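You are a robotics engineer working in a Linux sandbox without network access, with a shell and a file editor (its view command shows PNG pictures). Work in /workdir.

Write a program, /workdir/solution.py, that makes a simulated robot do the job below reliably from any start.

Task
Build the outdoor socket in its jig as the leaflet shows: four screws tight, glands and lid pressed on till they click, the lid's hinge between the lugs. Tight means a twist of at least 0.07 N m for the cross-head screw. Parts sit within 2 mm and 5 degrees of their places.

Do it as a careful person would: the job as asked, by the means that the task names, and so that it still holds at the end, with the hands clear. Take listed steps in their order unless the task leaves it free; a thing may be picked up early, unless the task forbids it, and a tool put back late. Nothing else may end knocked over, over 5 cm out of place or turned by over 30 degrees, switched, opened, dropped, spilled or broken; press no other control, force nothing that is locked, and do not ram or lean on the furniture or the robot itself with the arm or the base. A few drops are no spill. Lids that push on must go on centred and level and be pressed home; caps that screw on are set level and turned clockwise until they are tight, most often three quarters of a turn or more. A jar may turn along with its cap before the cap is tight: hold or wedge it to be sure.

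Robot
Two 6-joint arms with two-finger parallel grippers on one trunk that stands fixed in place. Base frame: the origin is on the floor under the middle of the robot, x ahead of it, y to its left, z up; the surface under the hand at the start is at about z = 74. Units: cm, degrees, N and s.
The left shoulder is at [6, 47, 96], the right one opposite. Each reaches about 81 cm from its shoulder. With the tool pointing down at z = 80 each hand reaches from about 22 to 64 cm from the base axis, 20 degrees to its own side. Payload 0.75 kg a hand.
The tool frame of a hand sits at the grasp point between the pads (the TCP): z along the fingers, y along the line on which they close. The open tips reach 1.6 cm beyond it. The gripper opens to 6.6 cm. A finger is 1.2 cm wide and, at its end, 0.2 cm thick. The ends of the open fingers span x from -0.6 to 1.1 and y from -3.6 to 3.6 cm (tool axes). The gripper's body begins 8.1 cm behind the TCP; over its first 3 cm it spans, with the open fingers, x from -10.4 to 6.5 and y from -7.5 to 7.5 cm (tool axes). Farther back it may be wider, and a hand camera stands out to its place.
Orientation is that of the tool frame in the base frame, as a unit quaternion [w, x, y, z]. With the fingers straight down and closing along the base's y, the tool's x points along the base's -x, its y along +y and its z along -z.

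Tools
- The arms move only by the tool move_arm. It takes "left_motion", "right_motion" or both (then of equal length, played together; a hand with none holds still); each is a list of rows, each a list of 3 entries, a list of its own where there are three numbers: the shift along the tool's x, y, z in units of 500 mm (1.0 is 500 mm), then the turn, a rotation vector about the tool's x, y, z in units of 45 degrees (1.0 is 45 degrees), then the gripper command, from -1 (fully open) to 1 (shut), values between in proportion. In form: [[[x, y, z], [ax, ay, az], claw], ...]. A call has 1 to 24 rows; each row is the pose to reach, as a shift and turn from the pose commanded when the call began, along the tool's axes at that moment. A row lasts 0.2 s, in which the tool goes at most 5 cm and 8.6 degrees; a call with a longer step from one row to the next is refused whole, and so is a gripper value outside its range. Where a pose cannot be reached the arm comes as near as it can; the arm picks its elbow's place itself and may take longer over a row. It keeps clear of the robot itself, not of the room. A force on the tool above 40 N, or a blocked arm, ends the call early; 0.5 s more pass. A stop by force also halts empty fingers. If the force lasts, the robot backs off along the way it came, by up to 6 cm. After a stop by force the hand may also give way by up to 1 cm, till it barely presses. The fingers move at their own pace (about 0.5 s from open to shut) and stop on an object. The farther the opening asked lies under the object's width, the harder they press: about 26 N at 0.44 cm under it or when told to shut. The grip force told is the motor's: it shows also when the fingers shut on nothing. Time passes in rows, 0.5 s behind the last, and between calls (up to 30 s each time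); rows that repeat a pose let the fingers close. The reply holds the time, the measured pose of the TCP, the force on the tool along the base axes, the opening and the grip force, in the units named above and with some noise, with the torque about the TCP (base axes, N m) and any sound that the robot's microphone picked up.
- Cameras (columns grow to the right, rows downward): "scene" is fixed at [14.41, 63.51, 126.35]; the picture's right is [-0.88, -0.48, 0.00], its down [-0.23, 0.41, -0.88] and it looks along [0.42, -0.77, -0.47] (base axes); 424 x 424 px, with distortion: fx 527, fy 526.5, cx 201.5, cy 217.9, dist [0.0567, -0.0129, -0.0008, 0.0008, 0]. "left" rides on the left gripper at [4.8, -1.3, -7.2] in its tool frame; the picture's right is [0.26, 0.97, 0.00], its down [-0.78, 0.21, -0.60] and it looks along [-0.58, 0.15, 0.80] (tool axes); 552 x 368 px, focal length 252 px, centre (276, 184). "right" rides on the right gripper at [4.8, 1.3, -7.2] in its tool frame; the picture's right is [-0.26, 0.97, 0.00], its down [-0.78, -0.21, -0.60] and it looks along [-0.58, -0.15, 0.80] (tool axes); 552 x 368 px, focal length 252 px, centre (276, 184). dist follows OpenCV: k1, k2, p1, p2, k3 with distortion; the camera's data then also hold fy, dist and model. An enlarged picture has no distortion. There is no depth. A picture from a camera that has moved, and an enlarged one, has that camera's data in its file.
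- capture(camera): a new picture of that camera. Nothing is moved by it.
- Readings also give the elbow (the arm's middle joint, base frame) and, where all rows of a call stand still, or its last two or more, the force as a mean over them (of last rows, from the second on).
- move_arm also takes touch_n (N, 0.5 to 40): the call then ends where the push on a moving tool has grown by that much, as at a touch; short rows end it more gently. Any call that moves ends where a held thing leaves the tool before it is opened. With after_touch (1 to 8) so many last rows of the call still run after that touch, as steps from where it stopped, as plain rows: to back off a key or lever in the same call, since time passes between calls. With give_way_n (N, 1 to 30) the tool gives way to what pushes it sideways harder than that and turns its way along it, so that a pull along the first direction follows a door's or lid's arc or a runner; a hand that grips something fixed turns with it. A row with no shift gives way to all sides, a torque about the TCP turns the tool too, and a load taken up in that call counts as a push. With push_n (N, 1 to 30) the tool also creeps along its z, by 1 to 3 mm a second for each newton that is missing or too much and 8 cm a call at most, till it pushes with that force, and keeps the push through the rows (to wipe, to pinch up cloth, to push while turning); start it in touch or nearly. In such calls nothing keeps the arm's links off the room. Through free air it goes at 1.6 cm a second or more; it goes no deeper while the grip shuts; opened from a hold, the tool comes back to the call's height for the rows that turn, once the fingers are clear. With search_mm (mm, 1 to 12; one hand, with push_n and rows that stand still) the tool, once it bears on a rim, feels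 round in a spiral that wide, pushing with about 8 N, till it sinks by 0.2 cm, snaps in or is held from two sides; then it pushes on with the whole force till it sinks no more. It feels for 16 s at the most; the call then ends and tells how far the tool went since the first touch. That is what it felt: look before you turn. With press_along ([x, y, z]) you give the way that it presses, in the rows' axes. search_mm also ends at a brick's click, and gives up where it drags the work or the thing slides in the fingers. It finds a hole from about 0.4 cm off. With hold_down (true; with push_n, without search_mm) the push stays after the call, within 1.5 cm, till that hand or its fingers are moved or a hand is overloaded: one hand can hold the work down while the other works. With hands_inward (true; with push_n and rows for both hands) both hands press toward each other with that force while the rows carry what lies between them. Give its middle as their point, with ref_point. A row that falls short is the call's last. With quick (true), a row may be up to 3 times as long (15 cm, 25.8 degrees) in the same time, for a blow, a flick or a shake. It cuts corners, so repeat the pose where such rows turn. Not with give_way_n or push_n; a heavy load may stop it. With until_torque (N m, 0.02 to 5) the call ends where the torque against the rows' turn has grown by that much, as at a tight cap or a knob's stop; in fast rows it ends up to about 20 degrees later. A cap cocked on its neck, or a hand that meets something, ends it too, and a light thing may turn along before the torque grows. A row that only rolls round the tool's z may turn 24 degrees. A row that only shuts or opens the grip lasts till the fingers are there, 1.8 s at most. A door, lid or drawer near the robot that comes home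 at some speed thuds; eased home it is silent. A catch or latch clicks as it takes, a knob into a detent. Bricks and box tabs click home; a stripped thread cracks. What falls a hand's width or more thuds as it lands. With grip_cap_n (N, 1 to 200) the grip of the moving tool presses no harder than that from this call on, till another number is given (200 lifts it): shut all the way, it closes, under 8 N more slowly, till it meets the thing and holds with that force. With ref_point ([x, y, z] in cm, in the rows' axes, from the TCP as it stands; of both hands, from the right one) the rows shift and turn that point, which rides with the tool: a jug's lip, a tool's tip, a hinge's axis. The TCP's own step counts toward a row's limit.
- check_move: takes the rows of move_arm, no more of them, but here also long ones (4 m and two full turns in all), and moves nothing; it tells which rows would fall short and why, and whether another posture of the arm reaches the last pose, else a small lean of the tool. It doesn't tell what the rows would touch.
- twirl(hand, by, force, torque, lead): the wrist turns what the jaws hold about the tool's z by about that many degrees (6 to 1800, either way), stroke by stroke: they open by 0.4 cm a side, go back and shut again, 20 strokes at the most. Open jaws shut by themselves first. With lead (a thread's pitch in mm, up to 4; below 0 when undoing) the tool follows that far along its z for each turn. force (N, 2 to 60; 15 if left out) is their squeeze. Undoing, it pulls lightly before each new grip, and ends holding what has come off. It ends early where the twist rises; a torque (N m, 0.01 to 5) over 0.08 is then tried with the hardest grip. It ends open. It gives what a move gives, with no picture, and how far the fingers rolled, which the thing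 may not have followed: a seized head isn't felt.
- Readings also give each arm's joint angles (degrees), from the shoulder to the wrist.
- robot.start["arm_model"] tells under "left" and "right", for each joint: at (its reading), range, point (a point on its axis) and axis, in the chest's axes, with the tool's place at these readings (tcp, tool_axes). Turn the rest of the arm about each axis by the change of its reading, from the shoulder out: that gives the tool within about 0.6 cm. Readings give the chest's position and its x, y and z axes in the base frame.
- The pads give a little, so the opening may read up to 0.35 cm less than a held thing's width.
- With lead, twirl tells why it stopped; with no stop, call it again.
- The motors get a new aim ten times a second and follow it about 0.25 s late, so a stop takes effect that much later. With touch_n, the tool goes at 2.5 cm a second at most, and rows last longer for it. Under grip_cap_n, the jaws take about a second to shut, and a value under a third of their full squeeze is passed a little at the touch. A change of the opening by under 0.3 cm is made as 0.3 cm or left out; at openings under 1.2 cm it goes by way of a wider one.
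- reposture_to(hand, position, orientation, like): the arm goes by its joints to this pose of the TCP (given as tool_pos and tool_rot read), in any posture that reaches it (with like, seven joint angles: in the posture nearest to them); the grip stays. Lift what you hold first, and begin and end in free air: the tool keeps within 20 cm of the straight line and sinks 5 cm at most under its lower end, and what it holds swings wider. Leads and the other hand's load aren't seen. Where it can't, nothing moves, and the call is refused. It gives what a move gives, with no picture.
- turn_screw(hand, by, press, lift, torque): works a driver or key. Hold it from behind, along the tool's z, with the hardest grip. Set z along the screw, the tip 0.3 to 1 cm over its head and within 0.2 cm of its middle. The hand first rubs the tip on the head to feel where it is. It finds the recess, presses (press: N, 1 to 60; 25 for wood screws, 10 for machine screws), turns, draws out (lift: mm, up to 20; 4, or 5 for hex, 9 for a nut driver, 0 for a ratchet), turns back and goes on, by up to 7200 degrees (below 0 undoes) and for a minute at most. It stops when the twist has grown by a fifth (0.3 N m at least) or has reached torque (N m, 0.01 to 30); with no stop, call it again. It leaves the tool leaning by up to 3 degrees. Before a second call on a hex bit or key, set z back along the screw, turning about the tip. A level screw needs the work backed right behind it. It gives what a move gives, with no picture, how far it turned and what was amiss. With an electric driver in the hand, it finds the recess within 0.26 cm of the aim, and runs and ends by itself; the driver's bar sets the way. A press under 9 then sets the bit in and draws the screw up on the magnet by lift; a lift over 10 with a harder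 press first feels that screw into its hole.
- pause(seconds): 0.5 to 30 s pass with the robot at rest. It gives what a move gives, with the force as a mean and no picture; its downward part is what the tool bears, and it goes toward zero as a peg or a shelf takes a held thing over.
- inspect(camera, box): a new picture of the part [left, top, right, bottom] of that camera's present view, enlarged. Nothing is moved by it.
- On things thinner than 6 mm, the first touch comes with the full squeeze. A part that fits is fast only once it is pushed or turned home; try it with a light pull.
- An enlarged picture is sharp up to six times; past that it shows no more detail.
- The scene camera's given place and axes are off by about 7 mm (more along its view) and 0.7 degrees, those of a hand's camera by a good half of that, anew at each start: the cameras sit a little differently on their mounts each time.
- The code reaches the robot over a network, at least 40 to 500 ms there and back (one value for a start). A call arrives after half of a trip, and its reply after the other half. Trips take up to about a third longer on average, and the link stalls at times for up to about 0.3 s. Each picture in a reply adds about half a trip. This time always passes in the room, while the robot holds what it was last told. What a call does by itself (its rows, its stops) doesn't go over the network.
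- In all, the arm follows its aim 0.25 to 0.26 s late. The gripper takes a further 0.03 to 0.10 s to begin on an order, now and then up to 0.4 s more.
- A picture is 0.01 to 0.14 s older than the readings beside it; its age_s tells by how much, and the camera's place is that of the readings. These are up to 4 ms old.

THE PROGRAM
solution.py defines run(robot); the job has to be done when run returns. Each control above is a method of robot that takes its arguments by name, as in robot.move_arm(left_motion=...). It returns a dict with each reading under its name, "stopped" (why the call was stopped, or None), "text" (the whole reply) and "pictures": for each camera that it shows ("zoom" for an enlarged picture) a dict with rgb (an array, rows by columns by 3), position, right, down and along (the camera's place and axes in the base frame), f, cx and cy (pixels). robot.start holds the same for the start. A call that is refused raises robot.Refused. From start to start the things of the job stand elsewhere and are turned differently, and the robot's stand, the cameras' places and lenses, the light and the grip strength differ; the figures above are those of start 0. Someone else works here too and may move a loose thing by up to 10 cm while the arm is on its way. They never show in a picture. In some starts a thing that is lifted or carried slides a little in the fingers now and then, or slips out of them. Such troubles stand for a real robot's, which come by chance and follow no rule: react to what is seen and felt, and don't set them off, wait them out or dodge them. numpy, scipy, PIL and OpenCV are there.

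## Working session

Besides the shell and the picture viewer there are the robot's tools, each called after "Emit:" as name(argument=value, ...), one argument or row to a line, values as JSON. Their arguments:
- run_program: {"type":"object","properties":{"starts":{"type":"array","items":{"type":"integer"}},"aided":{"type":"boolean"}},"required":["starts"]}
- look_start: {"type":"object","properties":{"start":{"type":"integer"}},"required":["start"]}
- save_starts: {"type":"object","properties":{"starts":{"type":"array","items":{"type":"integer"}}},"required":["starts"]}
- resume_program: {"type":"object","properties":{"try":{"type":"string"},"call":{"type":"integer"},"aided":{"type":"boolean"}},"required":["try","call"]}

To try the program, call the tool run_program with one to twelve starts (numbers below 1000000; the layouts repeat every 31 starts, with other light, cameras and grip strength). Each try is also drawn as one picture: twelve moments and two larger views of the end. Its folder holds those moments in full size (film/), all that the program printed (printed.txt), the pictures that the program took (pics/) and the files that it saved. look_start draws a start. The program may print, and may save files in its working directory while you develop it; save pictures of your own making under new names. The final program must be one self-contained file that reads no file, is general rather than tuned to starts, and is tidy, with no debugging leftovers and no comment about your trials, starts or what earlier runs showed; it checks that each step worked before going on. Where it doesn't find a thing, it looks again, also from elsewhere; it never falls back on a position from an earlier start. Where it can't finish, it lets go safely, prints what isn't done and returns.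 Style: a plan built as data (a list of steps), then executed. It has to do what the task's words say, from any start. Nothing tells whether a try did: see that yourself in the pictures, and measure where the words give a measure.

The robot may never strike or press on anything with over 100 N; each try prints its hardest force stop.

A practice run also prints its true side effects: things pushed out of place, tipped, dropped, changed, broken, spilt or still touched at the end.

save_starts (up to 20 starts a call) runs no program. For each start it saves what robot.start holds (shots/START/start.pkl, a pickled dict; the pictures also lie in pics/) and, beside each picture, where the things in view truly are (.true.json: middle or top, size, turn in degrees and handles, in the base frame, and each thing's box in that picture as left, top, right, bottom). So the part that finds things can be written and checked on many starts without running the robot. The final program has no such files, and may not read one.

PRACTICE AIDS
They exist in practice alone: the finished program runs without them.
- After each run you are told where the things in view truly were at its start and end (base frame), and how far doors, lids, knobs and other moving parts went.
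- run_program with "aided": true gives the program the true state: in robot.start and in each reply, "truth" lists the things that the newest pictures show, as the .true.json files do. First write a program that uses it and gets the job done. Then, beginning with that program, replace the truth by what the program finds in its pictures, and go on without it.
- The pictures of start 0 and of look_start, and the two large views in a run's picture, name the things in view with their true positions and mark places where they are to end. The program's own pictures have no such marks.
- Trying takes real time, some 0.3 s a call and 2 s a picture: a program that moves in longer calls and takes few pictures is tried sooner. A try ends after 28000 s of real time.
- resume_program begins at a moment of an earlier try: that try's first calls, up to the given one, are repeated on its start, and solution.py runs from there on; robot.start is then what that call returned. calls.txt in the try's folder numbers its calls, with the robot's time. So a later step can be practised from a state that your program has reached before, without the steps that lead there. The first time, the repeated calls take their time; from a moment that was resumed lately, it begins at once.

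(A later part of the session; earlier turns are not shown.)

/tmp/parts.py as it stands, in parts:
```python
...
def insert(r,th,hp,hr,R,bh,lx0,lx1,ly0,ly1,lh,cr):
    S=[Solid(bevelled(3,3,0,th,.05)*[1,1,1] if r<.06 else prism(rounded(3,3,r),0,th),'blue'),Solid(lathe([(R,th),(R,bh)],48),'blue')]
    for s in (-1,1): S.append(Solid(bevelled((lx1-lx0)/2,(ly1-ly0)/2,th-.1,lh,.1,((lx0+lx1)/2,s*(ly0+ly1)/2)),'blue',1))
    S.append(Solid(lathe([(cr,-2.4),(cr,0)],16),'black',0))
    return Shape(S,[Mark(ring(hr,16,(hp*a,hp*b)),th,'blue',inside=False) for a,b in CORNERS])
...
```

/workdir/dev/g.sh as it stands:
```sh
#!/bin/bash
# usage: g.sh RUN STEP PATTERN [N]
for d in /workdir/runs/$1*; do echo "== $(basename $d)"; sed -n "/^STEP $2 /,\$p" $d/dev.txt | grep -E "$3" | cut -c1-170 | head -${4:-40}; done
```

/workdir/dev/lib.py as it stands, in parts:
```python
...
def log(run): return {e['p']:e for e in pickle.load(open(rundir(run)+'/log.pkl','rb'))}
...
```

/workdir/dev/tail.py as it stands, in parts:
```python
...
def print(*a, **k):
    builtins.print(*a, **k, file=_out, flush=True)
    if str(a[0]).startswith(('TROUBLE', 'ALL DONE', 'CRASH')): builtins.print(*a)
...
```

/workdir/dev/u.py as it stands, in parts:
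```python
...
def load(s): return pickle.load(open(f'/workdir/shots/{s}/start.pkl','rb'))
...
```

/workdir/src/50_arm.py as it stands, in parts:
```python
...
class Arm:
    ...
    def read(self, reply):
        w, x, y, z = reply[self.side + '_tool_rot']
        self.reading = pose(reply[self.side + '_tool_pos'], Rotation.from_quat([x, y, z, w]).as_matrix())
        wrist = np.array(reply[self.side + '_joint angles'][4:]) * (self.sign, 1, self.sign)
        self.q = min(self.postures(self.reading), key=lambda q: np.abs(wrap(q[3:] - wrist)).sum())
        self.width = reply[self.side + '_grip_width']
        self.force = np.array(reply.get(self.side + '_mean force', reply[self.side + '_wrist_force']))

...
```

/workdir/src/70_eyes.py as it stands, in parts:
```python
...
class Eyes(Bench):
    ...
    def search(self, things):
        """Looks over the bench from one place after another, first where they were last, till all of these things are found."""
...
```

Emit:
run_program(
  starts=[2,12,13,14,25],
  aided=true,
)

```text
start 2: the program ran to its end; ended at 331 s after 206 calls; force stops 0; side effects: none; picture: runs/056_start2/film.png
truly, at the start (base frame, cm): large socket box middle [43.6, 9.9, 76.5], turned -98.0 degrees; terminal strip middle [39.0, -14.9, 74.7], turned -84.0 degrees; large gasket middle [42.9, 24.9, 75.4], turned -68.0 degrees; large socket insert middle [62.4, 6.9, 76.2], turned -36.0 degrees; large cable gland middle [47.9, -25.3, 75.5], turned 94.0 degrees; large cable gland middle [48.4, -32.5, 75.5], turned 94.0 degrees; cross-head screw middle [43.6, -23.8, 75.2], turned 94.0 degrees; cross-head screw middle [43.9, -27.4, 75.2], turned 94.0 degrees; cross-head screw middle [44.1, -31.0, 75.2], turned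 94.0 degrees; cross-head screw middle [44.4, -34.6, 75.2], turned 94.0 degrees; large socket lid middle [61.5, 18.2, 74.6], turned -36.0 degrees; electric cross screwdriver middle [61.3, -18.0, 89.9], turned -104.0 degrees; cross screwdriver middle [59.5, -26.2, 84.1], turned -104.0 degrees; way bar (green end pushed in: it drives in; red: o middle [60.9, -17.9, 84.8], slid to 0.5 (shut -0.5, open 0.5); gasket rest middle [42.9, 24.9, 74.6], turned -68.0 degrees; screw stand middle [46.2, -29.2, 74.6], turned -86.0 degrees
truly, at the end (base frame, cm): large socket box middle [30.7, 12.7, 77.0], turned 52.0 degrees; terminal strip middle [39.0, -14.9, 74.7], turned -84.0 degrees; large gasket middle [42.9, 24.9, 75.4], turned -68.0 degrees; large socket insert middle [62.4, 6.9, 76.2], turned -36.0 degrees; large cable gland middle [47.9, -25.3, 75.5], turned 94.0 degrees; large cable gland middle [48.4, -32.5, 75.5], turned 94.0 degrees; cross-head screw middle [43.6, -23.8, 75.2], turned 94.0 degrees; cross-head screw middle [43.9, -27.4, 75.2], turned 94.0 degrees; large socket lid middle [61.5, 18.2, 74.6], turned -36.0 degrees; gasket rest middle [42.9, 24.9, 74.6], turned -68.0 degrees; spring clip middle [45.4, 43.4, 77.7], turned -90.0 degrees; electric cross screwdriver middle [61.3, -18.0, 89.9], turned -104.0 degrees; cross screwdriver middle [59.5, -26.2, 84.1], turned -104.0 degrees; screw stand middle [46.2, -29.2, 74.6], turned -86.0 degrees; spring clip middle [45.4, 47.8, 77.7], turned -90.0 degrees; way bar (green end pushed in: it drives in; red: o middle [60.9, -17.9, 84.8], slid to 0.5 (shut -0.5, open 0.5)
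truly, parts that move: way bar (green end pushed in: it drives in; red: o slides from -5 (shut) to 5 (open) mm: 5 at the start, 5 to 5 on the way, 5 at the end; electric cross screwdriver shaft turns from 0 (shut) to 360 (open) degrees: -0 at the start, -0 to -0 on the way, -0 at the end
TROUBLE in 2 set the box into the jig : the box slipped out of the fingers
TROUBLE in 2 set the box into the jig : could not find the box
TROUBLE in 2 set the box into the jig : could not find the box

start 12: the program ran to its end; ended at 315 s after 200 calls; force stops 0; side effects: os rack power is still touched; picture: runs/056_start12/film.png
truly, at the start (base frame, cm): large socket box middle [38.4, -6.4, 76.5], turned -95.0 degrees; terminal strip middle [57.0, 5.2, 74.7], turned -121.0 degrees; large gasket middle [36.1, 21.7, 75.4], turned -87.0 degrees; large socket insert middle [38.8, 9.2, 76.2], turned -34.0 degrees; large cable gland middle [50.4, -20.4, 75.5], turned 85.0 degrees; large cable gland middle [49.7, -27.6, 75.5], turned 85.0 degrees; cross-head screw middle [46.4, -18.2, 75.2], turned 85.0 degrees; cross-head screw middle [46.0, -21.8, 75.2], turned 85.0 degrees; cross-head screw middle [45.4, -29.0, 75.2], turned 85.0 degrees; large socket lid middle [48.8, 25.8, 74.6], turned -80.0 degrees; gasket rest middle [36.1, 21.7, 74.6], turned -87.0 degrees; electric cross screwdriver middle [60.2, -22.3, 89.9], turned -96.0 degrees; screw stand middle [48.1, -23.9, 74.6], turned -95.0 degrees; way bar (green end pushed in: it drives in; red: o middle [59.8, -22.3, 84.8], slid to 0.5 (shut -0.5, open 0.5); cross screwdriver middle [59.4, -30.6, 84.1], turned -96.0 degrees; electric cross screwdriver shaft middle [60.3, -22.3, 79.5], turned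 to -0.0 degrees (shut 0.0, open 360.0)
truly, at the end (base frame, cm): large socket box middle [50.3, -5.0, 77.9], turned -90.0 degrees; terminal strip middle [50.3, -5.0, 76.4], turned -180.0 degrees; large gasket middle [36.1, 21.7, 75.4], turned -87.0 degrees; large socket insert middle [38.8, 9.2, 76.2], turned -34.0 degrees; large cable gland middle [50.4, -20.4, 75.5], turned 85.0 degrees; large cable gland middle [49.7, -27.6, 75.5], turned 85.0 degrees; cross-head screw middle [46.4, -18.2, 75.2], turned 85.0 degrees; cross-head screw middle [46.0, -21.8, 75.2], turned 85.0 degrees; large socket lid middle [48.8, 25.8, 74.6], turned -80.0 degrees; electric cross screwdriver middle [51.5, -4.9, 98.7], turned -90.0 degrees; way bar (green end pushed in: it drives in; red: o middle [50.9, -4.9, 93.6], slid to 0.5 (shut -0.5, open 0.5); electric cross screwdriver shaft middle [51.4, -4.8, 88.3], turned to -0.1 degrees (shut 0.0, open 360.0); cross screwdriver middle [59.4, -30.7, 84.1], turned -95.0 degrees; screw stand middle [48.1, -23.9, 74.6], turned -95.0 degrees; tool block middle [59.6, -26.6, 77.5], turned -95.0 degrees; gasket rest middle [36.1, 21.7, 74.6], turned -87.0 degrees
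truly, parts that move: way bar (green end pushed in: it drives in; red: o slides from -5 (shut) to 5 (open) mm: 5 at the start, 5 to 5 on the way, 5 at the end; electric cross screwdriver shaft turns from 0 (shut) to 360 (open) degrees: -0 at the start, -0.1 to 0.1 on the way, -0.1 at the end
ALL DONE

start 13: the program ran to its end; ended at 290 s after 182 calls; force stops 0; side effects: none; picture: runs/056_start13/film.png
truly, at the start (base frame, cm): large socket box middle [50.4, 9.2, 76.5], turned -70.0 degrees; terminal strip middle [34.0, 29.6, 74.7], turned -116.0 degrees; large gasket middle [39.8, 19.0, 75.4], turned -82.0 degrees; large socket insert middle [38.8, 6.7, 76.2], turned 143.0 degrees; large cable gland middle [47.0, -19.9, 75.5], turned 86.0 degrees; large cable gland middle [46.5, -27.0, 75.5], turned 86.0 degrees; cross-head screw middle [42.9, -17.8, 75.2], turned 86.0 degrees; cross-head screw middle [42.7, -21.3, 75.2], turned 86.0 degrees; cross-head screw middle [42.4, -24.9, 75.2], turned 86.0 degrees; cross-head screw middle [42.2, -28.5, 75.2], turned 86.0 degrees; large socket lid middle [62.4, 15.6, 74.6], turned 136.0 degrees; screw stand middle [44.7, -23.4, 74.6], turned -94.0 degrees; electric cross screwdriver middle [61.2, -19.1, 89.9], turned -90.0 degrees; gasket rest middle [39.8, 19.0, 74.6], turned -82.0 degrees; way bar (green end pushed in: it drives in; red: o middle [60.7, -19.1, 84.8], slid to 0.5 (shut -0.5, open 0.5); cross screwdriver middle [61.3, -27.4, 84.1], turned -90.0 degrees
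truly, at the end (base frame, cm): large socket box middle [50.4, -5.1, 77.9], turned -90.0 degrees; terminal strip middle [50.4, -5.1, 76.4], turned 0.0 degrees; large gasket middle [39.8, 19.0, 75.4], turned -82.0 degrees; large socket insert middle [38.8, 6.7, 76.2], turned 143.0 degrees; large cable gland middle [47.0, -19.9, 75.5], turned 86.0 degrees; large cable gland middle [46.5, -27.0, 75.5], turned 86.0 degrees; cross-head screw middle [42.9, -17.8, 75.2], turned 86.0 degrees; large socket lid middle [62.4, 15.6, 74.6], turned 136.0 degrees; electric cross screwdriver middle [61.2, -19.1, 89.9], turned -90.0 degrees; screw stand middle [44.7, -23.4, 74.6], turned -94.0 degrees; tool block middle [61.3, -23.3, 77.5], turned -90.0 degrees; cross screwdriver middle [61.3, -27.4, 84.1], turned -90.0 degrees; gasket rest middle [39.8, 19.0, 74.6], turned -82.0 degrees; outdoor socket leaflet middle [79.7, 7.2, 87.3], turned -90.0 degrees; spring clip middle [45.4, 43.4, 77.7], turned -90.0 degrees; spring clip middle [45.4, 47.8, 77.7], turned -90.0 degrees
truly, parts that move: way bar (green end pushed in: it drives in; red: o slides from -5 (shut) to 5 (open) mm: 5 at the start, 5 to 5 on the way, 5 at the end; electric cross screwdriver shaft turns from 0 (shut) to 360 (open) degrees: -0 at the start, -0 to -0 on the way, -0 at the end
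ALL DONE

start 14: the program ran to its end; ended at 353 s after 215 calls; force stops 0; side effects: os rack power is still touched; picture: runs/056_start14/film.png
truly, at the start (base frame, cm): large socket box middle [37.6, 3.3, 76.5], turned 36.0 degrees; terminal strip middle [58.9, 5.9, 74.7], turned -68.0 degrees; large gasket middle [46.7, 27.1, 75.4], turned -81.0 degrees; large socket insert middle [39.5, 16.9, 76.2], turned 11.0 degrees; large cable gland middle [41.5, -18.2, 75.5], turned 64.0 degrees; large cable gland middle [38.3, -24.6, 75.5], turned 64.0 degrees; large socket lid middle [56.8, 17.2, 74.6], turned -67.0 degrees; gasket rest middle [46.7, 27.1, 74.6], turned -81.0 degrees; screw stand middle [38.0, -20.6, 74.6], turned -116.0 degrees; electric cross screwdriver middle [62.0, -20.3, 89.9], turned -89.0 degrees; spring clip middle [45.4, 43.4, 77.7], turned -90.0 degrees; way bar (green end pushed in: it drives in; red: o middle [61.5, -20.3, 84.8], slid to 0.5 (shut -0.5, open 0.5); spring clip middle [45.4, 47.8, 77.7], turned -90.0 degrees; cross screwdriver middle [62.3, -28.6, 84.1], turned -89.0 degrees
truly, at the end (base frame, cm): large socket box middle [50.3, -5.0, 77.9], turned 90.0 degrees; terminal strip middle [50.3, -4.9, 76.4], turned 180.0 degrees; large gasket middle [46.7, 27.1, 75.4], turned -81.0 degrees; large socket insert middle [39.5, 16.9, 76.2], turned 11.0 degrees; large cable gland middle [41.5, -18.2, 75.5], turned 64.0 degrees; large cable gland middle [38.3, -24.6, 75.5], turned 64.0 degrees; large socket lid middle [56.8, 17.2, 74.6], turned -67.0 degrees; electric cross screwdriver middle [49.4, -5.1, 98.5], turned -90.0 degrees; way bar (green end pushed in: it drives in; red: o middle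 [48.9, -5.1, 93.5], slid to 0.5 (shut -0.5, open 0.5); electric cross screwdriver shaft middle [49.4, -5.1, 88.1], turned to -160.5 degrees (shut 0.0, open 360.0); cross screwdriver middle [62.1, -28.7, 84.1], turned -85.0 degrees; screw stand middle [38.0, -20.6, 74.6], turned -116.0 degrees; tool block middle [61.6, -24.6, 77.5], turned -86.0 degrees; outdoor socket leaflet middle [75.5, 10.7, 87.3], turned -100.0 degrees; spring clip middle [45.4, 43.4, 77.7], turned -90.0 degrees; gasket rest middle [46.7, 27.1, 74.6], turned -81.0 degrees
truly, parts that move: way bar (green end pushed in: it drives in; red: o slides from -5 (shut) to 5 (open) mm: 5 at the start, 5 to 5 on the way, 5 at the end; electric cross screwdriver shaft turns from 0 (shut) to 360 (open) degrees: -0 at the start, -160.6 to -0 on the way, -160.5 at the end
ALL DONE

start 25: the program ran to its end; ended at 380 s after 220 calls; force stops 0; side effects: os strip is still touched; picture: runs/056_start25/film.png
truly, at the start (base frame, cm): large socket box middle [51.8, 8.9, 76.5], turned -174.0 degrees; terminal strip middle [60.3, 31.5, 74.7], turned 93.0 degrees; large gasket middle [44.5, 21.1, 75.4], turned -106.0 degrees; large socket insert middle [41.5, -3.8, 76.2], turned -93.0 degrees; large cable gland middle [49.1, -19.0, 75.5], turned 74.0 degrees; large cable gland middle [47.0, -26.0, 75.5], turned 74.0 degrees; cross-head screw middle [45.5, -16.1, 75.2], turned 74.0 degrees; cross-head screw middle [44.5, -19.6, 75.2], turned 74.0 degrees; cross-head screw middle [43.5, -23.0, 75.2], turned 74.0 degrees; cross-head screw middle [42.5, -26.5, 75.2], turned 74.0 degrees; large socket lid middle [63.4, 8.3, 74.6], turned 158.0 degrees; screw stand middle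 [46.1, -22.0, 74.6], turned -106.0 degrees; electric cross screwdriver middle [62.5, -26.0, 89.9], turned -91.0 degrees; way bar (green end pushed in: it drives in; red: o middle [62.0, -26.0, 84.8], slid to 0.5 (shut -0.5, open 0.5); cross screwdriver middle [62.5, -34.3, 84.1], turned -91.0 degrees; electric cross screwdriver shaft middle [62.6, -26.0, 79.5], turned to -0.0 degrees (shut 0.0, open 360.0)
truly, at the end (base frame, cm): large socket box middle [55.5, -4.9, 77.9], turned -90.0 degrees; terminal strip middle [53.7, -5.0, 86.3], turned 179.0 degrees; large gasket middle [44.5, 21.1, 75.4], turned -106.0 degrees; large socket insert middle [41.5, -3.8, 76.2], turned -93.0 degrees; large cable gland middle [49.1, -19.0, 75.5], turned 74.0 degrees; large cable gland middle [47.0, -26.0, 75.5], turned 74.0 degrees; cross-head screw middle [44.5, -19.6, 75.2], turned 74.0 degrees; cross-head screw middle [43.5, -23.0, 75.2], turned 74.0 degrees; cross-head screw middle [42.5, -26.5, 75.2], turned 74.0 degrees; large socket lid middle [63.4, 8.3, 74.6], turned 158.0 degrees; way bar (green end pushed in: it drives in; red: o middle [62.0, -26.0, 84.8], slid to 0.5 (shut -0.5, open 0.5); screw stand middle [46.1, -22.0, 74.6], turned -106.0 degrees; electric cross screwdriver middle [62.5, -26.0, 89.9], turned -91.0 degrees; electric cross screwdriver shaft middle [62.6, -26.0, 79.5], turned to -0.0 degrees (shut 0.0, open 360.0); tool block middle [62.5, -30.2, 77.5], turned -91.0 degrees; gasket rest middle [44.5, 21.1, 74.6], turned -106.0 degrees
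truly, parts that move: way bar (green end pushed in: it drives in; red: o slides from -5 (shut) to 5 (open) mm: 5 at the start, 5 to 5 on the way, 5 at the end; electric cross screwdriver shaft turns from 0 (shut) to 360 (open) degrees: -0 at the start, -0 to -0 on the way, -0 at the end
TROUBLE in 3 lay the terminal strip into the box : the terminal strip slipped out of the fingers
TROUBLE in 3 lay the terminal strip into the box : the right arm does not reach where it should
TROUBLE in 3 lay the terminal strip into the box : the right arm does not reach where it should
```

```bash
cd /workdir; dev/g.sh 056 3 'misfit|shove|  down|  end|TROUBLE|CRASH|STOP' 40
```

```text
== 056_start12
  misfit terminal strip [ 0.14  0.01  0.29 -0.39 -7.94  0.97]
  misfit terminal strip [ 0.15  0.04  0.24  0.64 -9.68  0.88]
  shove [1.7 0.  0. ] over 0.13 [2.24 0.05 1.52] [1.75 0.05 1.52]
   down [ 0.02 -0.06 -0.04] [-0.96 -2.15 -1.79]
   end [ 0.2  -0.09 -0.07] [ 4.34  4.21 -5.17]
  misfit terminal strip [-0.12  0.02  0.04  1.3  -0.07  0.18]
== 056_start13
  misfit terminal strip [ 0.02 -0.01 -0.03 -0.69 -0.21  0.05]
== 056_start14
  misfit terminal strip [-0.13  0.09  0.28  0.5   7.56 -0.12]
  misfit terminal strip [-0.01  0.1   0.49 -0.4   7.41 -0.17]
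  shove [-1.1  0.8  0. ] over 0.11 [-0.97  1.49  1.62] [-0.97  1.03  1.62]
   down [-0.05 -0.07 -0.05] [-2.   -2.62 -2.11]
   end [ 0.06 -0.    0.15] [-1.46 -3.16 -2.43]
  misfit terminal strip [-0.09 -0.05  0.34 -0.6   8.95  0.21]
  shove [-1.7 -0.  -0. ] over 0.07 [-2.19 -0.04  1.59] [-1.75 -0.04  1.59]
   down [0.07 0.01 0.1 ] [-1.64 -2.49 -1.91]
   end [ 0.11 -0.04 -0.16] [ 2.71  3.33 -4.68]
  misfit terminal strip [ 0.12 -0.05  0.09 -0.41 -0.57 -0.06]
== 056_start2
== 056_start25
  [168] STOPPED stopped in row 9 (right hand): the held thing left the tool; the commanded pose is now the measured one
TROUBLE in 3 lay the terminal strip into the box : the terminal strip slipped out of the fingers
TROUBLE in 3 lay the terminal strip into the box : the right arm does not reach where it should
TROUBLE in 3 lay the terminal strip into the box : the right arm does not reach where it should
```

```bash
cd /workdir; export OMP_NUM_THREADS=1 OPENBLAS_NUM_THREADS=1; sed -n '/^STEP 2 /,$p' runs/056_start2/dev.txt | cut -c1-190 | head -24; echo; sed -n '/^STEP 3 /,$p' runs/056_start25/dev.txt | cut -c1-190 | tail -28; cat dev/moved.py; grep -n 'left the tool' -r runs/0[3-5]*/dev.txt | cut -c1-100
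```

```text
STEP 2 set the box into the jig
[29] plan ('box', (False,), 'left', 0, array([0. , 0. , 3.9]), 'F', array([35.,  0.]), 90, array([ 0.,  0., -1.]), False)
[30] jaws (6.6, 6.59)
  [34 p16] l sees box 0.92 n705 reach 3.3 d [-0.32  0.16  0.12] [ 0.2  0.5 -1.2]
  [36 p17] l sees box 0.91 n1142 reach 0.4 d [-0.02 -0.02 -0.  ] [-0.   0.  -0.2]
[37] settle (array([ 0.04,  0.05, -0.03]), array([-0.  , -0.09, -0.24]))
[39] jaws (0, 5.92)
  [41 p18] l sees box 0.89 n1114 reach 0.3 d [-0.01  0.    0.02] [-0.  -0.  -0.1]
[41] pick (True, 5.92, array([-0.04,  0.  ,  0.06, -0.05,  0.04,  0.13]))
  [44 p19] l sees box 0.85 n1116 reach 0.2 d [-0.  0.  0.] [-0.  0.  0.]
   feel left 0.84 short 0.66 [0.2  0.22 0.66] [-0.2  1.7  0.7]
   feel left 0.64 short 0.59 [0.09 0.19 0.59] [-0.6  2.   0.7]
   feel left 0.44 short 0.45 [0.07 0.21 0.45] [-0.2  1.2  0.3]
   feel left 0.24 short 0.30 [0.09 0.15 0.3 ] [0.1 0.9 0.5]
   feel left 0.04 short 0.07 [0.1  0.13 0.07] [0.3 1.1 0.5]
   feel left -0.16 short 0.02 [0.11 0.11 0.02] [-0.1  1.8  2.8]
   feel left -0.36 short 0.01 [ 0.19 -0.01  0.01] [0.8 0.6 5.6]
[54] jaws (6.6, 6.59)
  [56 p20] l sees box 0.95 n763 reach 2.8 d [ 0.06 -0.12 -0.03] [-0.9 -0.4  0.4]
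[56] plan ('box', (False,), 'right', 22, array([0.8, 0. , 3.9]), 'F', array([50.77, -5.13]), 0, array([ 0.37,  0.  , -0.93]), True)
[57] jaws (6.6, 6.59)
  [63 p21] r sees box 0.93 n632 reach 3.3 d [ 0.51 -0.05 -0.05] [ 0.6 -0.7  1.3]
  [65 p22] r sees box 0.88 n1023 reach 0.4 d [ 0.02  0.02 -0.02] [ 0.1 -0.1  0.1]
[66] settle (array([ 0.05,  0.08, -0.02]), array([-0.17,  0.09,  0.01]))

  [173 p47] r sees terminal strip 0.96 n407 reach 1.0 d [0.02 0.02 0.19] [ 2.6 -0.4 -0.1]
[173] plan ('terminal strip', (False,), 'right', 18, array([-0.7 ,  0.  ,  1.17]), 'n', array([55.92, -4.85]), -180, array([ 0.31,  0.  , -0.95]), True)
[174] jaws (2.8, 2.77)
  [177 p48] r sees terminal strip 0.48 n216 reach 3.2 d [-0.5  -0.4  -0.12] [-5.7 -2.3 -0.1]
[177] pick (False, 2.77, None)
[178] jaws (6.6, 6.55)
  [182 p50] r sees terminal strip 0.96 n410 reach 1.0 d [ 0.02 -0.01  0.04] [ 1.9 -1.2  0.1]
[182] plan ('terminal strip', (False,), 'right', 18, array([-0.7 ,  0.  ,  1.17]), 'n', array([55.92, -4.85]), -180, array([ 0.31,  0.  , -0.95]), True)
[183] jaws (2.8, 2.77)
  [186 p51] r sees terminal strip 0.47 n217 reach 2.9 d [-0.57 -0.14 -0.28] [-6.2 -2.3  0.4]
[186] pick (False, 2.77, None)
[187] jaws (6.6, 6.55)
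  [191 p53] r sees terminal strip 0.93 n401 reach 1.0 d [ 0.01 -0.01  0.04] [ 1.4 -1.1 10.1]
[191] plan ('terminal strip', (False,), 'right', 15, array([-0.7 ,  0.  ,  1.17]), 'F', array([55.92, -4.85]), -180, array([ 0.26,  0.  , -0.97]), True)
[192] jaws (2.8, 2.77)
  [196 p54] r sees terminal strip 0.95 n233 reach 3.2 d [-0.94  0.99 -0.43] [-6.5 -1.7 -0.4]
  [198 p55] r sees terminal strip 0.92 n412 reach 1.0 d [0.22 0.18 0.4 ] [-1.1 -0.5  0.3]
  [200 p56] r sees terminal strip 0.86 n501 reach 0.3 d [ 0.03 -0.03  0.02] [-0.2 -0.  -0.1]
[201] settle (array([ 0.1 ,  0.07, -0.05]), array([-0.11, -0.07,  0.2 ]))
[203] jaws (0, 1.48)
  [205 p57] r sees terminal strip 0.74 n358 reach 0.3 d [-0.02 -0.28 -0.22] [-7.4  0.7  1. ]
[205] pick (True, 1.48, array([ 0.27, -0.12, -0.17, -3.43, -6.48,  0.83]))
  [210 p58] r sees jig 0.75 n731 reach 2.4 d [-0.01 -0.66  0.64] [-3.4  0.7 -0.4]
TROUBLE in 3 lay the terminal strip into the box : the right arm does not reach where it should
  [215 p59] r sees terminal strip 0.74 n367 reach 0.6 d [-0.   -0.01 -0.  ] [-0.5  0.1 -0.1]
  [220 p60] r sees jig 0.78 n947 reach 0.5 d [0.02 0.02 0.1 ] [ 0.1  0.3 -0.3]
TROUBLE in 3 lay the terminal strip into the box : the right arm does not reach where it should
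MARK end call 220 clock 379.5
import sys; sys.path.insert(0,'/workdir/dev')
from lib import *
L=log(sys.argv[1]); seen={}
for p,e in L.items():
    for t in e['truth'] or []:
        if any(k in t['name'] for k in sys.argv[2:]) and 'shaft' not in t['name'] and t['centre'][1]<29:
            c=np.r_[t['centre'],(t.get('tilt') or 0)/10]; S=seen.setdefault(t['name'],[])
            if all(np.abs(c-s).max()>.3 for s in S): S.append(c); print('p%d n%d'%(p,e['n']),t['name'],t['centre'],t.get('yaw'),t.get('tilt'))
runs/049_start1/dev.txt:148:  [231] STOPPED stopped in row 6 (right hand): the held thing left the t
runs/050_start29/dev.txt:55:  [89] STOPPED stopped in row 6 (right hand): the held thing left the to
runs/051_start29/dev.txt:132:  [206] STOPPED stopped in row 5 (left hand): the held thing left the t
runs/051_start29/dev.txt:212:  [321] STOPPED stopped in row 9 (right hand): the held thing left the 
runs/053_start3/dev.txt:229:  [296] STOPPED stopped in row 5 (left hand): the held thing left the to
runs/053_start3/dev.txt:899:  [1215] STOPPED stopped in row 7 (right hand): the held thing left the 
runs/056_start2/dev.txt:47:  [74] STOPPED stopped in row 20 (right hand): the held thing left the to
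runs/056_start25/dev.txt:110:  [168] STOPPED stopped in row 9 (right hand): the held thing left the 
```

View /workdir/runs/056_start25/film.png

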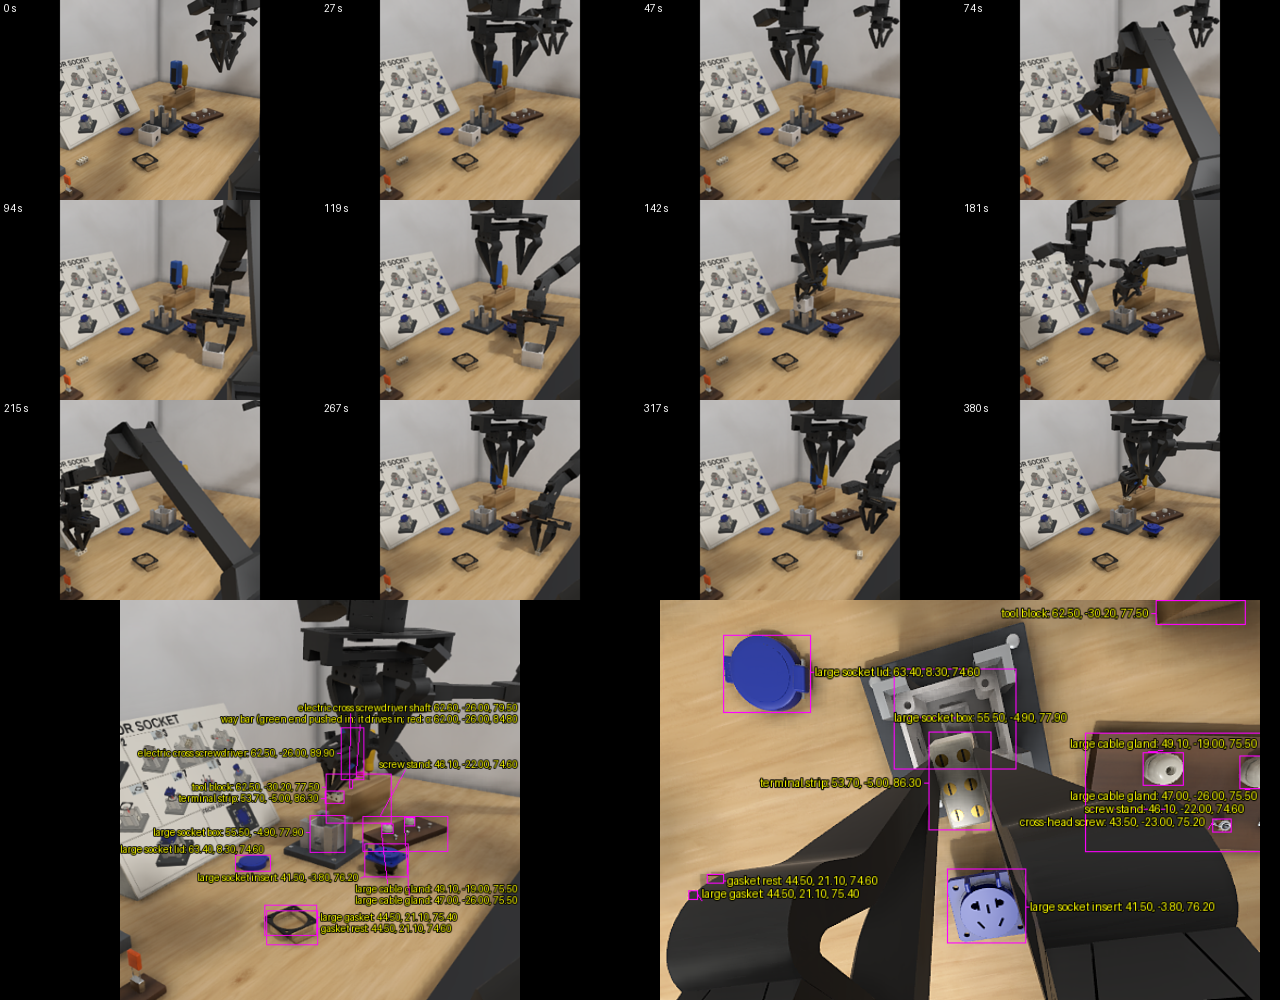

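```bash
cd /workdir; export OMP_NUM_THREADS=1 OPENBLAS_NUM_THREADS=1; ls runs/056_start2; sed -n '72,76p' runs/056_start2/calls.txt | cut -c1-400; sed -n '42,56p' runs/056_start2/dev.txt | cut -c1-200; cat > /tmp/t.py <<'E'
import sys; sys.path.insert(0,'/workdir/dev')
from lib import *
import re
for run in ['049_start1','050_start29','051_start29','053_start3','056_start2','056_start25']:
    L=open(f'/workdir/runs/{run}/dev.txt').read().split('\n')
    S=pickle.load(open(f'/workdir/runs/{run}/log.pkl','rb'))
    for i,l in enumerate(L):
        if 'left the tool' in l:
            n=int(re.search(r'\[(\d+)\]',l).group(1))
            pl=[x for x in L[:i] if '] plan' in x][-1]; pk=[x for x in L[:i] if '] pick' in x][-1]
            print(run,n,l[20:45]); print('   ',pl[:130]); print('   ',pk[:60]); print('   ',[x[:90] for x in L[i+1:i+3]])
            name=re.search(r"plan \('([^']+)'",pl).group(1).split()[-1]
            for e in [e for e in S if e['n']<n][-1:]+[e for e in S if e['n']>n][:3]:
                print('      ',e['n'],[(t['centre'],t.get('tilt')) for t in e['truth'] or [] if name in t['name'] and 'rest' not in t['name']])
E
python3 /tmp/t.py
```

```text
at_end.pkl
at_s0.pkl
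at_s1.pkl
at_s2.pkl
calls.txt
dev.txt
film
film.png
log.pkl
pics
printed.txt
set.pkl
solution.py
72 124.5 s move_arm
73 129.4 s move_arm
74 134.4 s move_arm
75 136.6 s move_arm
76 136.8 s check_move
  [65 p22] r sees box 0.88 n1023 reach 0.4 d [ 0.02  0.02 -0.02] [ 0.1 -0.1  0.1]
[66] settle (array([ 0.05,  0.08, -0.02]), array([-0.17,  0.09,  0.01]))
[68] jaws (0, 5.92)
  [70 p23] r sees box 0.77 n1046 reach 0.3 d [-0.   -0.    0.01] [-0.1  0.1 -0.1]
[70] pick (True, 5.92, array([-0.07,  0.  ,  0.04,  0.02, -0.05, -0.12]))
  [74] STOPPED stopped in row 20 (right hand): the held thing left the tool; the commanded pose is now the measured one
TROUBLE in 2 set the box into the jig : the box slipped out of the fingers
[75] jaws (6.6, 6.57)
  [79 p25] r sees jig 0.88 n698 reach 2.8 d [-0.17 -0.11  0.07] [-0.2  0.8  0.2]
  [80 p26] r sees box 0.54 n455 reach 1.0 d [-0.29 -0.02 -0.28] [-1.1  2.3  0.3]
  [85 p28] r sees jig 0.85 n705 reach 2.7 d [ 0.04  0.02 -0.01] [ 0.1 -0.2 -0.1]
  [89 p30] r sees jig 0.71 n720 reach 3.1 d [ 0.14 -0.12 -0.13] [ 0.1 -0.   0. ]
  [93 p32] r sees jig 0.77 n548 reach 3.0 d [-0.16 -0.19 -0.24] [-0.7  0.3 -0.2]
  [97 p34] l sees jig 0.89 n206 reach 3.6 d [-0.35  0.54 -0.01] [0.6 0.1 0.2]
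  [101 p36] l sees jig 0.76 n532 reach 2.8 d [-0.39  0.52 -0.61] [ 1.2  0.5 -0.4]
049_start1 231 ped in row 6 (right hand)
    [210] plan ('right gland', 'right', 44, array([-0.11,  0.06,  0.72]), 'n', array([50.75, -8.07]), 120, array([-0.  ,  0.72, -0.69]
    [225] pick (True, 2.12, array([-0.15,  0.07, -0.14,  2.44,  
    ['TROUBLE in 3 press in the right gland : the right gland slipped out of the fingers', '  [236 p70] r sees jig 0.78 n319 reach 3.8 d [ 0.81 -0.21 -0.29] [ 1.4  2.7 -1. ]']
       229 [([43.8, -19.3, 75.5], 0), ([47.0, -14.6, 80.6], 96)]
       236 [([43.8, -19.3, 75.5], 0), ([52.5, -10.8, 76.6], 95)]
       237 [([43.8, -19.3, 75.5], 0), ([52.5, -10.8, 76.6], 95)]
       241 [([43.8, -19.3, 75.5], 0), ([52.5, -10.8, 76.6], 95)]
050_start29 89 ed in row 6 (right hand):
    [72] plan ('box', (False,), 'right', 22, array([-0.8,  0. ,  3.9]), 'F', array([50.46, -4.58]), -180, array([ 0.37, -0.  , -0.93])
    [87] pick (True, 5.96, array([-0.01,  0.04, -0.01,  0.48,  0
    ['TROUBLE in 2 set the box into the jig : the box slipped out of the fingers', '  [93 p32] r sees jig 0.78 n290 reach 3.3 d [-0.49 -0.44 -0.21] [-0.9  2.  -0.1]']
       87 [([29.1, -7.1, 79.4], 0)]
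       93 [([31.0, -5.7, 76.5], 0)]
       97 [([31.0, -5.7, 76.5], 0)]
       101 [([31.0, -5.7, 76.5], 0)]
051_start29 206 ped in row 5 (left hand):
    [185] plan ('terminal strip', (False,), 'left', 44, array([-0.09, -0.11,  0.85]), 'n', array([29., -9.]), -60, array([-0.12, -0.68
    [201] pick (True, 1.51, array([-0.01,  0.01,  0.  , -0.14, -
    ['TROUBLE in 3 lay the terminal strip into its pocket : the terminal strip slipped out of th', '[207] jaws (6.6, 6.6)']
       194 [([61.3, 5.1, 74.7], 0)]
       212 [([60.7, 5.2, 74.7], 0)]
       213 [([60.7, 5.2, 74.7], 0)]
       218 [([60.7, 5.2, 74.7], 0)]
051_start29 321 ped in row 9 (right hand)
    [297] plan ('right gland', (False,), 'right', 37, array([0.08, 0.1 , 0.84]), 'F', array([50.5 , -7.59]), -128, array([ 0.16,  0.8 
    [314] pick (True, 2.15, array([-0.07, -0.07, -0.11,  0.54,  
    ['TROUBLE in 4 press in the right gland : the right gland slipped out of the fingers', '[322] jaws (6.6, 6.58)']
       319 [([41.2, -20.1, 75.5], 0), ([46.3, -14.1, 80.0], 87)]
       327 [([41.2, -20.1, 75.5], 0), ([56.9, -18.5, 75.2], 91)]
       328 [([41.2, -20.1, 75.5], 0), ([56.9, -18.5, 75.2], 91)]
       333 [([41.2, -20.1, 75.5], 0), ([56.9, -18.5, 75.2], 91)]
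053_start3 296 ped in row 5 (left hand):
    [278] plan ('gasket', (False,), 'left', 15, array([-0.  ,  2.8 , -0.15]), 'F', array([29.,  0.]), -105, array([-0.07, -0.25, -0.97
    [294] pick (True, 0.34, array([-0.23, -0.01,  0.09, -2.13,  
    ['TROUBLE in 6 lay the gasket on the box : the gasket slipped out of the fingers', '[297] jaws (6.6, 6.6)']
       294 [([64.1, 26.6, 78.0], 3)]
       301 [([64.0, 26.5, 75.4], 0)]
       305 [([64.0, 26.5, 75.4], 0)]
       307 [([64.0, 26.5, 75.4], 0)]
053_start3 1215 pped in row 7 (right hand
    [1198] plan ('lid', (False,), 'right', 15, array([0.  , 0.  , 0.35]), 'F', array([29., -6.]), 90, array([-0.  , -0.26, -0.97]), Fa
    [1213] pick (True, 5.21, array([-0.09, -0.02,  0.01, -1.42, 
    ['  [1215]  heard: pop', 'TROUBLE in 17 press the lid on : the lid slipped out of the fingers']
       1213 [([55.3, -10.0, 83.7], 1)]
056_start2 74 ed in row 20 (right hand)
    [56] plan ('box', (False,), 'right', 22, array([0.8, 0. , 3.9]), 'F', array([50.77, -5.13]), 0, array([ 0.37,  0.  , -0.93]), True
    [70] pick (True, 5.92, array([-0.07,  0.  ,  0.04,  0.02, -0
    ['TROUBLE in 2 set the box into the jig : the box slipped out of the fingers', '[75] jaws (6.6, 6.57)']
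       70 [([35.5, 0.1, 79.2], 0)]
       79 [([30.7, 12.7, 77.0], 90)]
       80 [([30.7, 12.7, 77.0], 90)]
       85 [([30.7, 12.7, 77.0], 90)]
056_start25 168 ped in row 9 (right hand)
    [153] plan ('terminal strip', (False,), 'right', 25, array([1.3 , 0.  , 1.28]), 'n', array([55.92, -4.85]), 0, array([ 0.42, -0.  
    [134] pick (True, 1.48, array([-0.05, -0.03,  0.07, -1.21,  
    ['TROUBLE in 3 lay the terminal strip into the box : the terminal strip slipped out of the f', '[169] jaws (6.6, 6.55)']
       164 [([28.5, 2.4, 74.7], 0), ([50.4, 50.0, 75.1], 0)]
       173 [([27.9, 4.3, 74.7], 0), ([50.4, 50.0, 75.1], 0)]
       177 [([27.9, 4.3, 74.7], 0)]
       182 [([27.9, 4.3, 74.7], 0), ([50.4, 50.0, 75.1], 0)]
```

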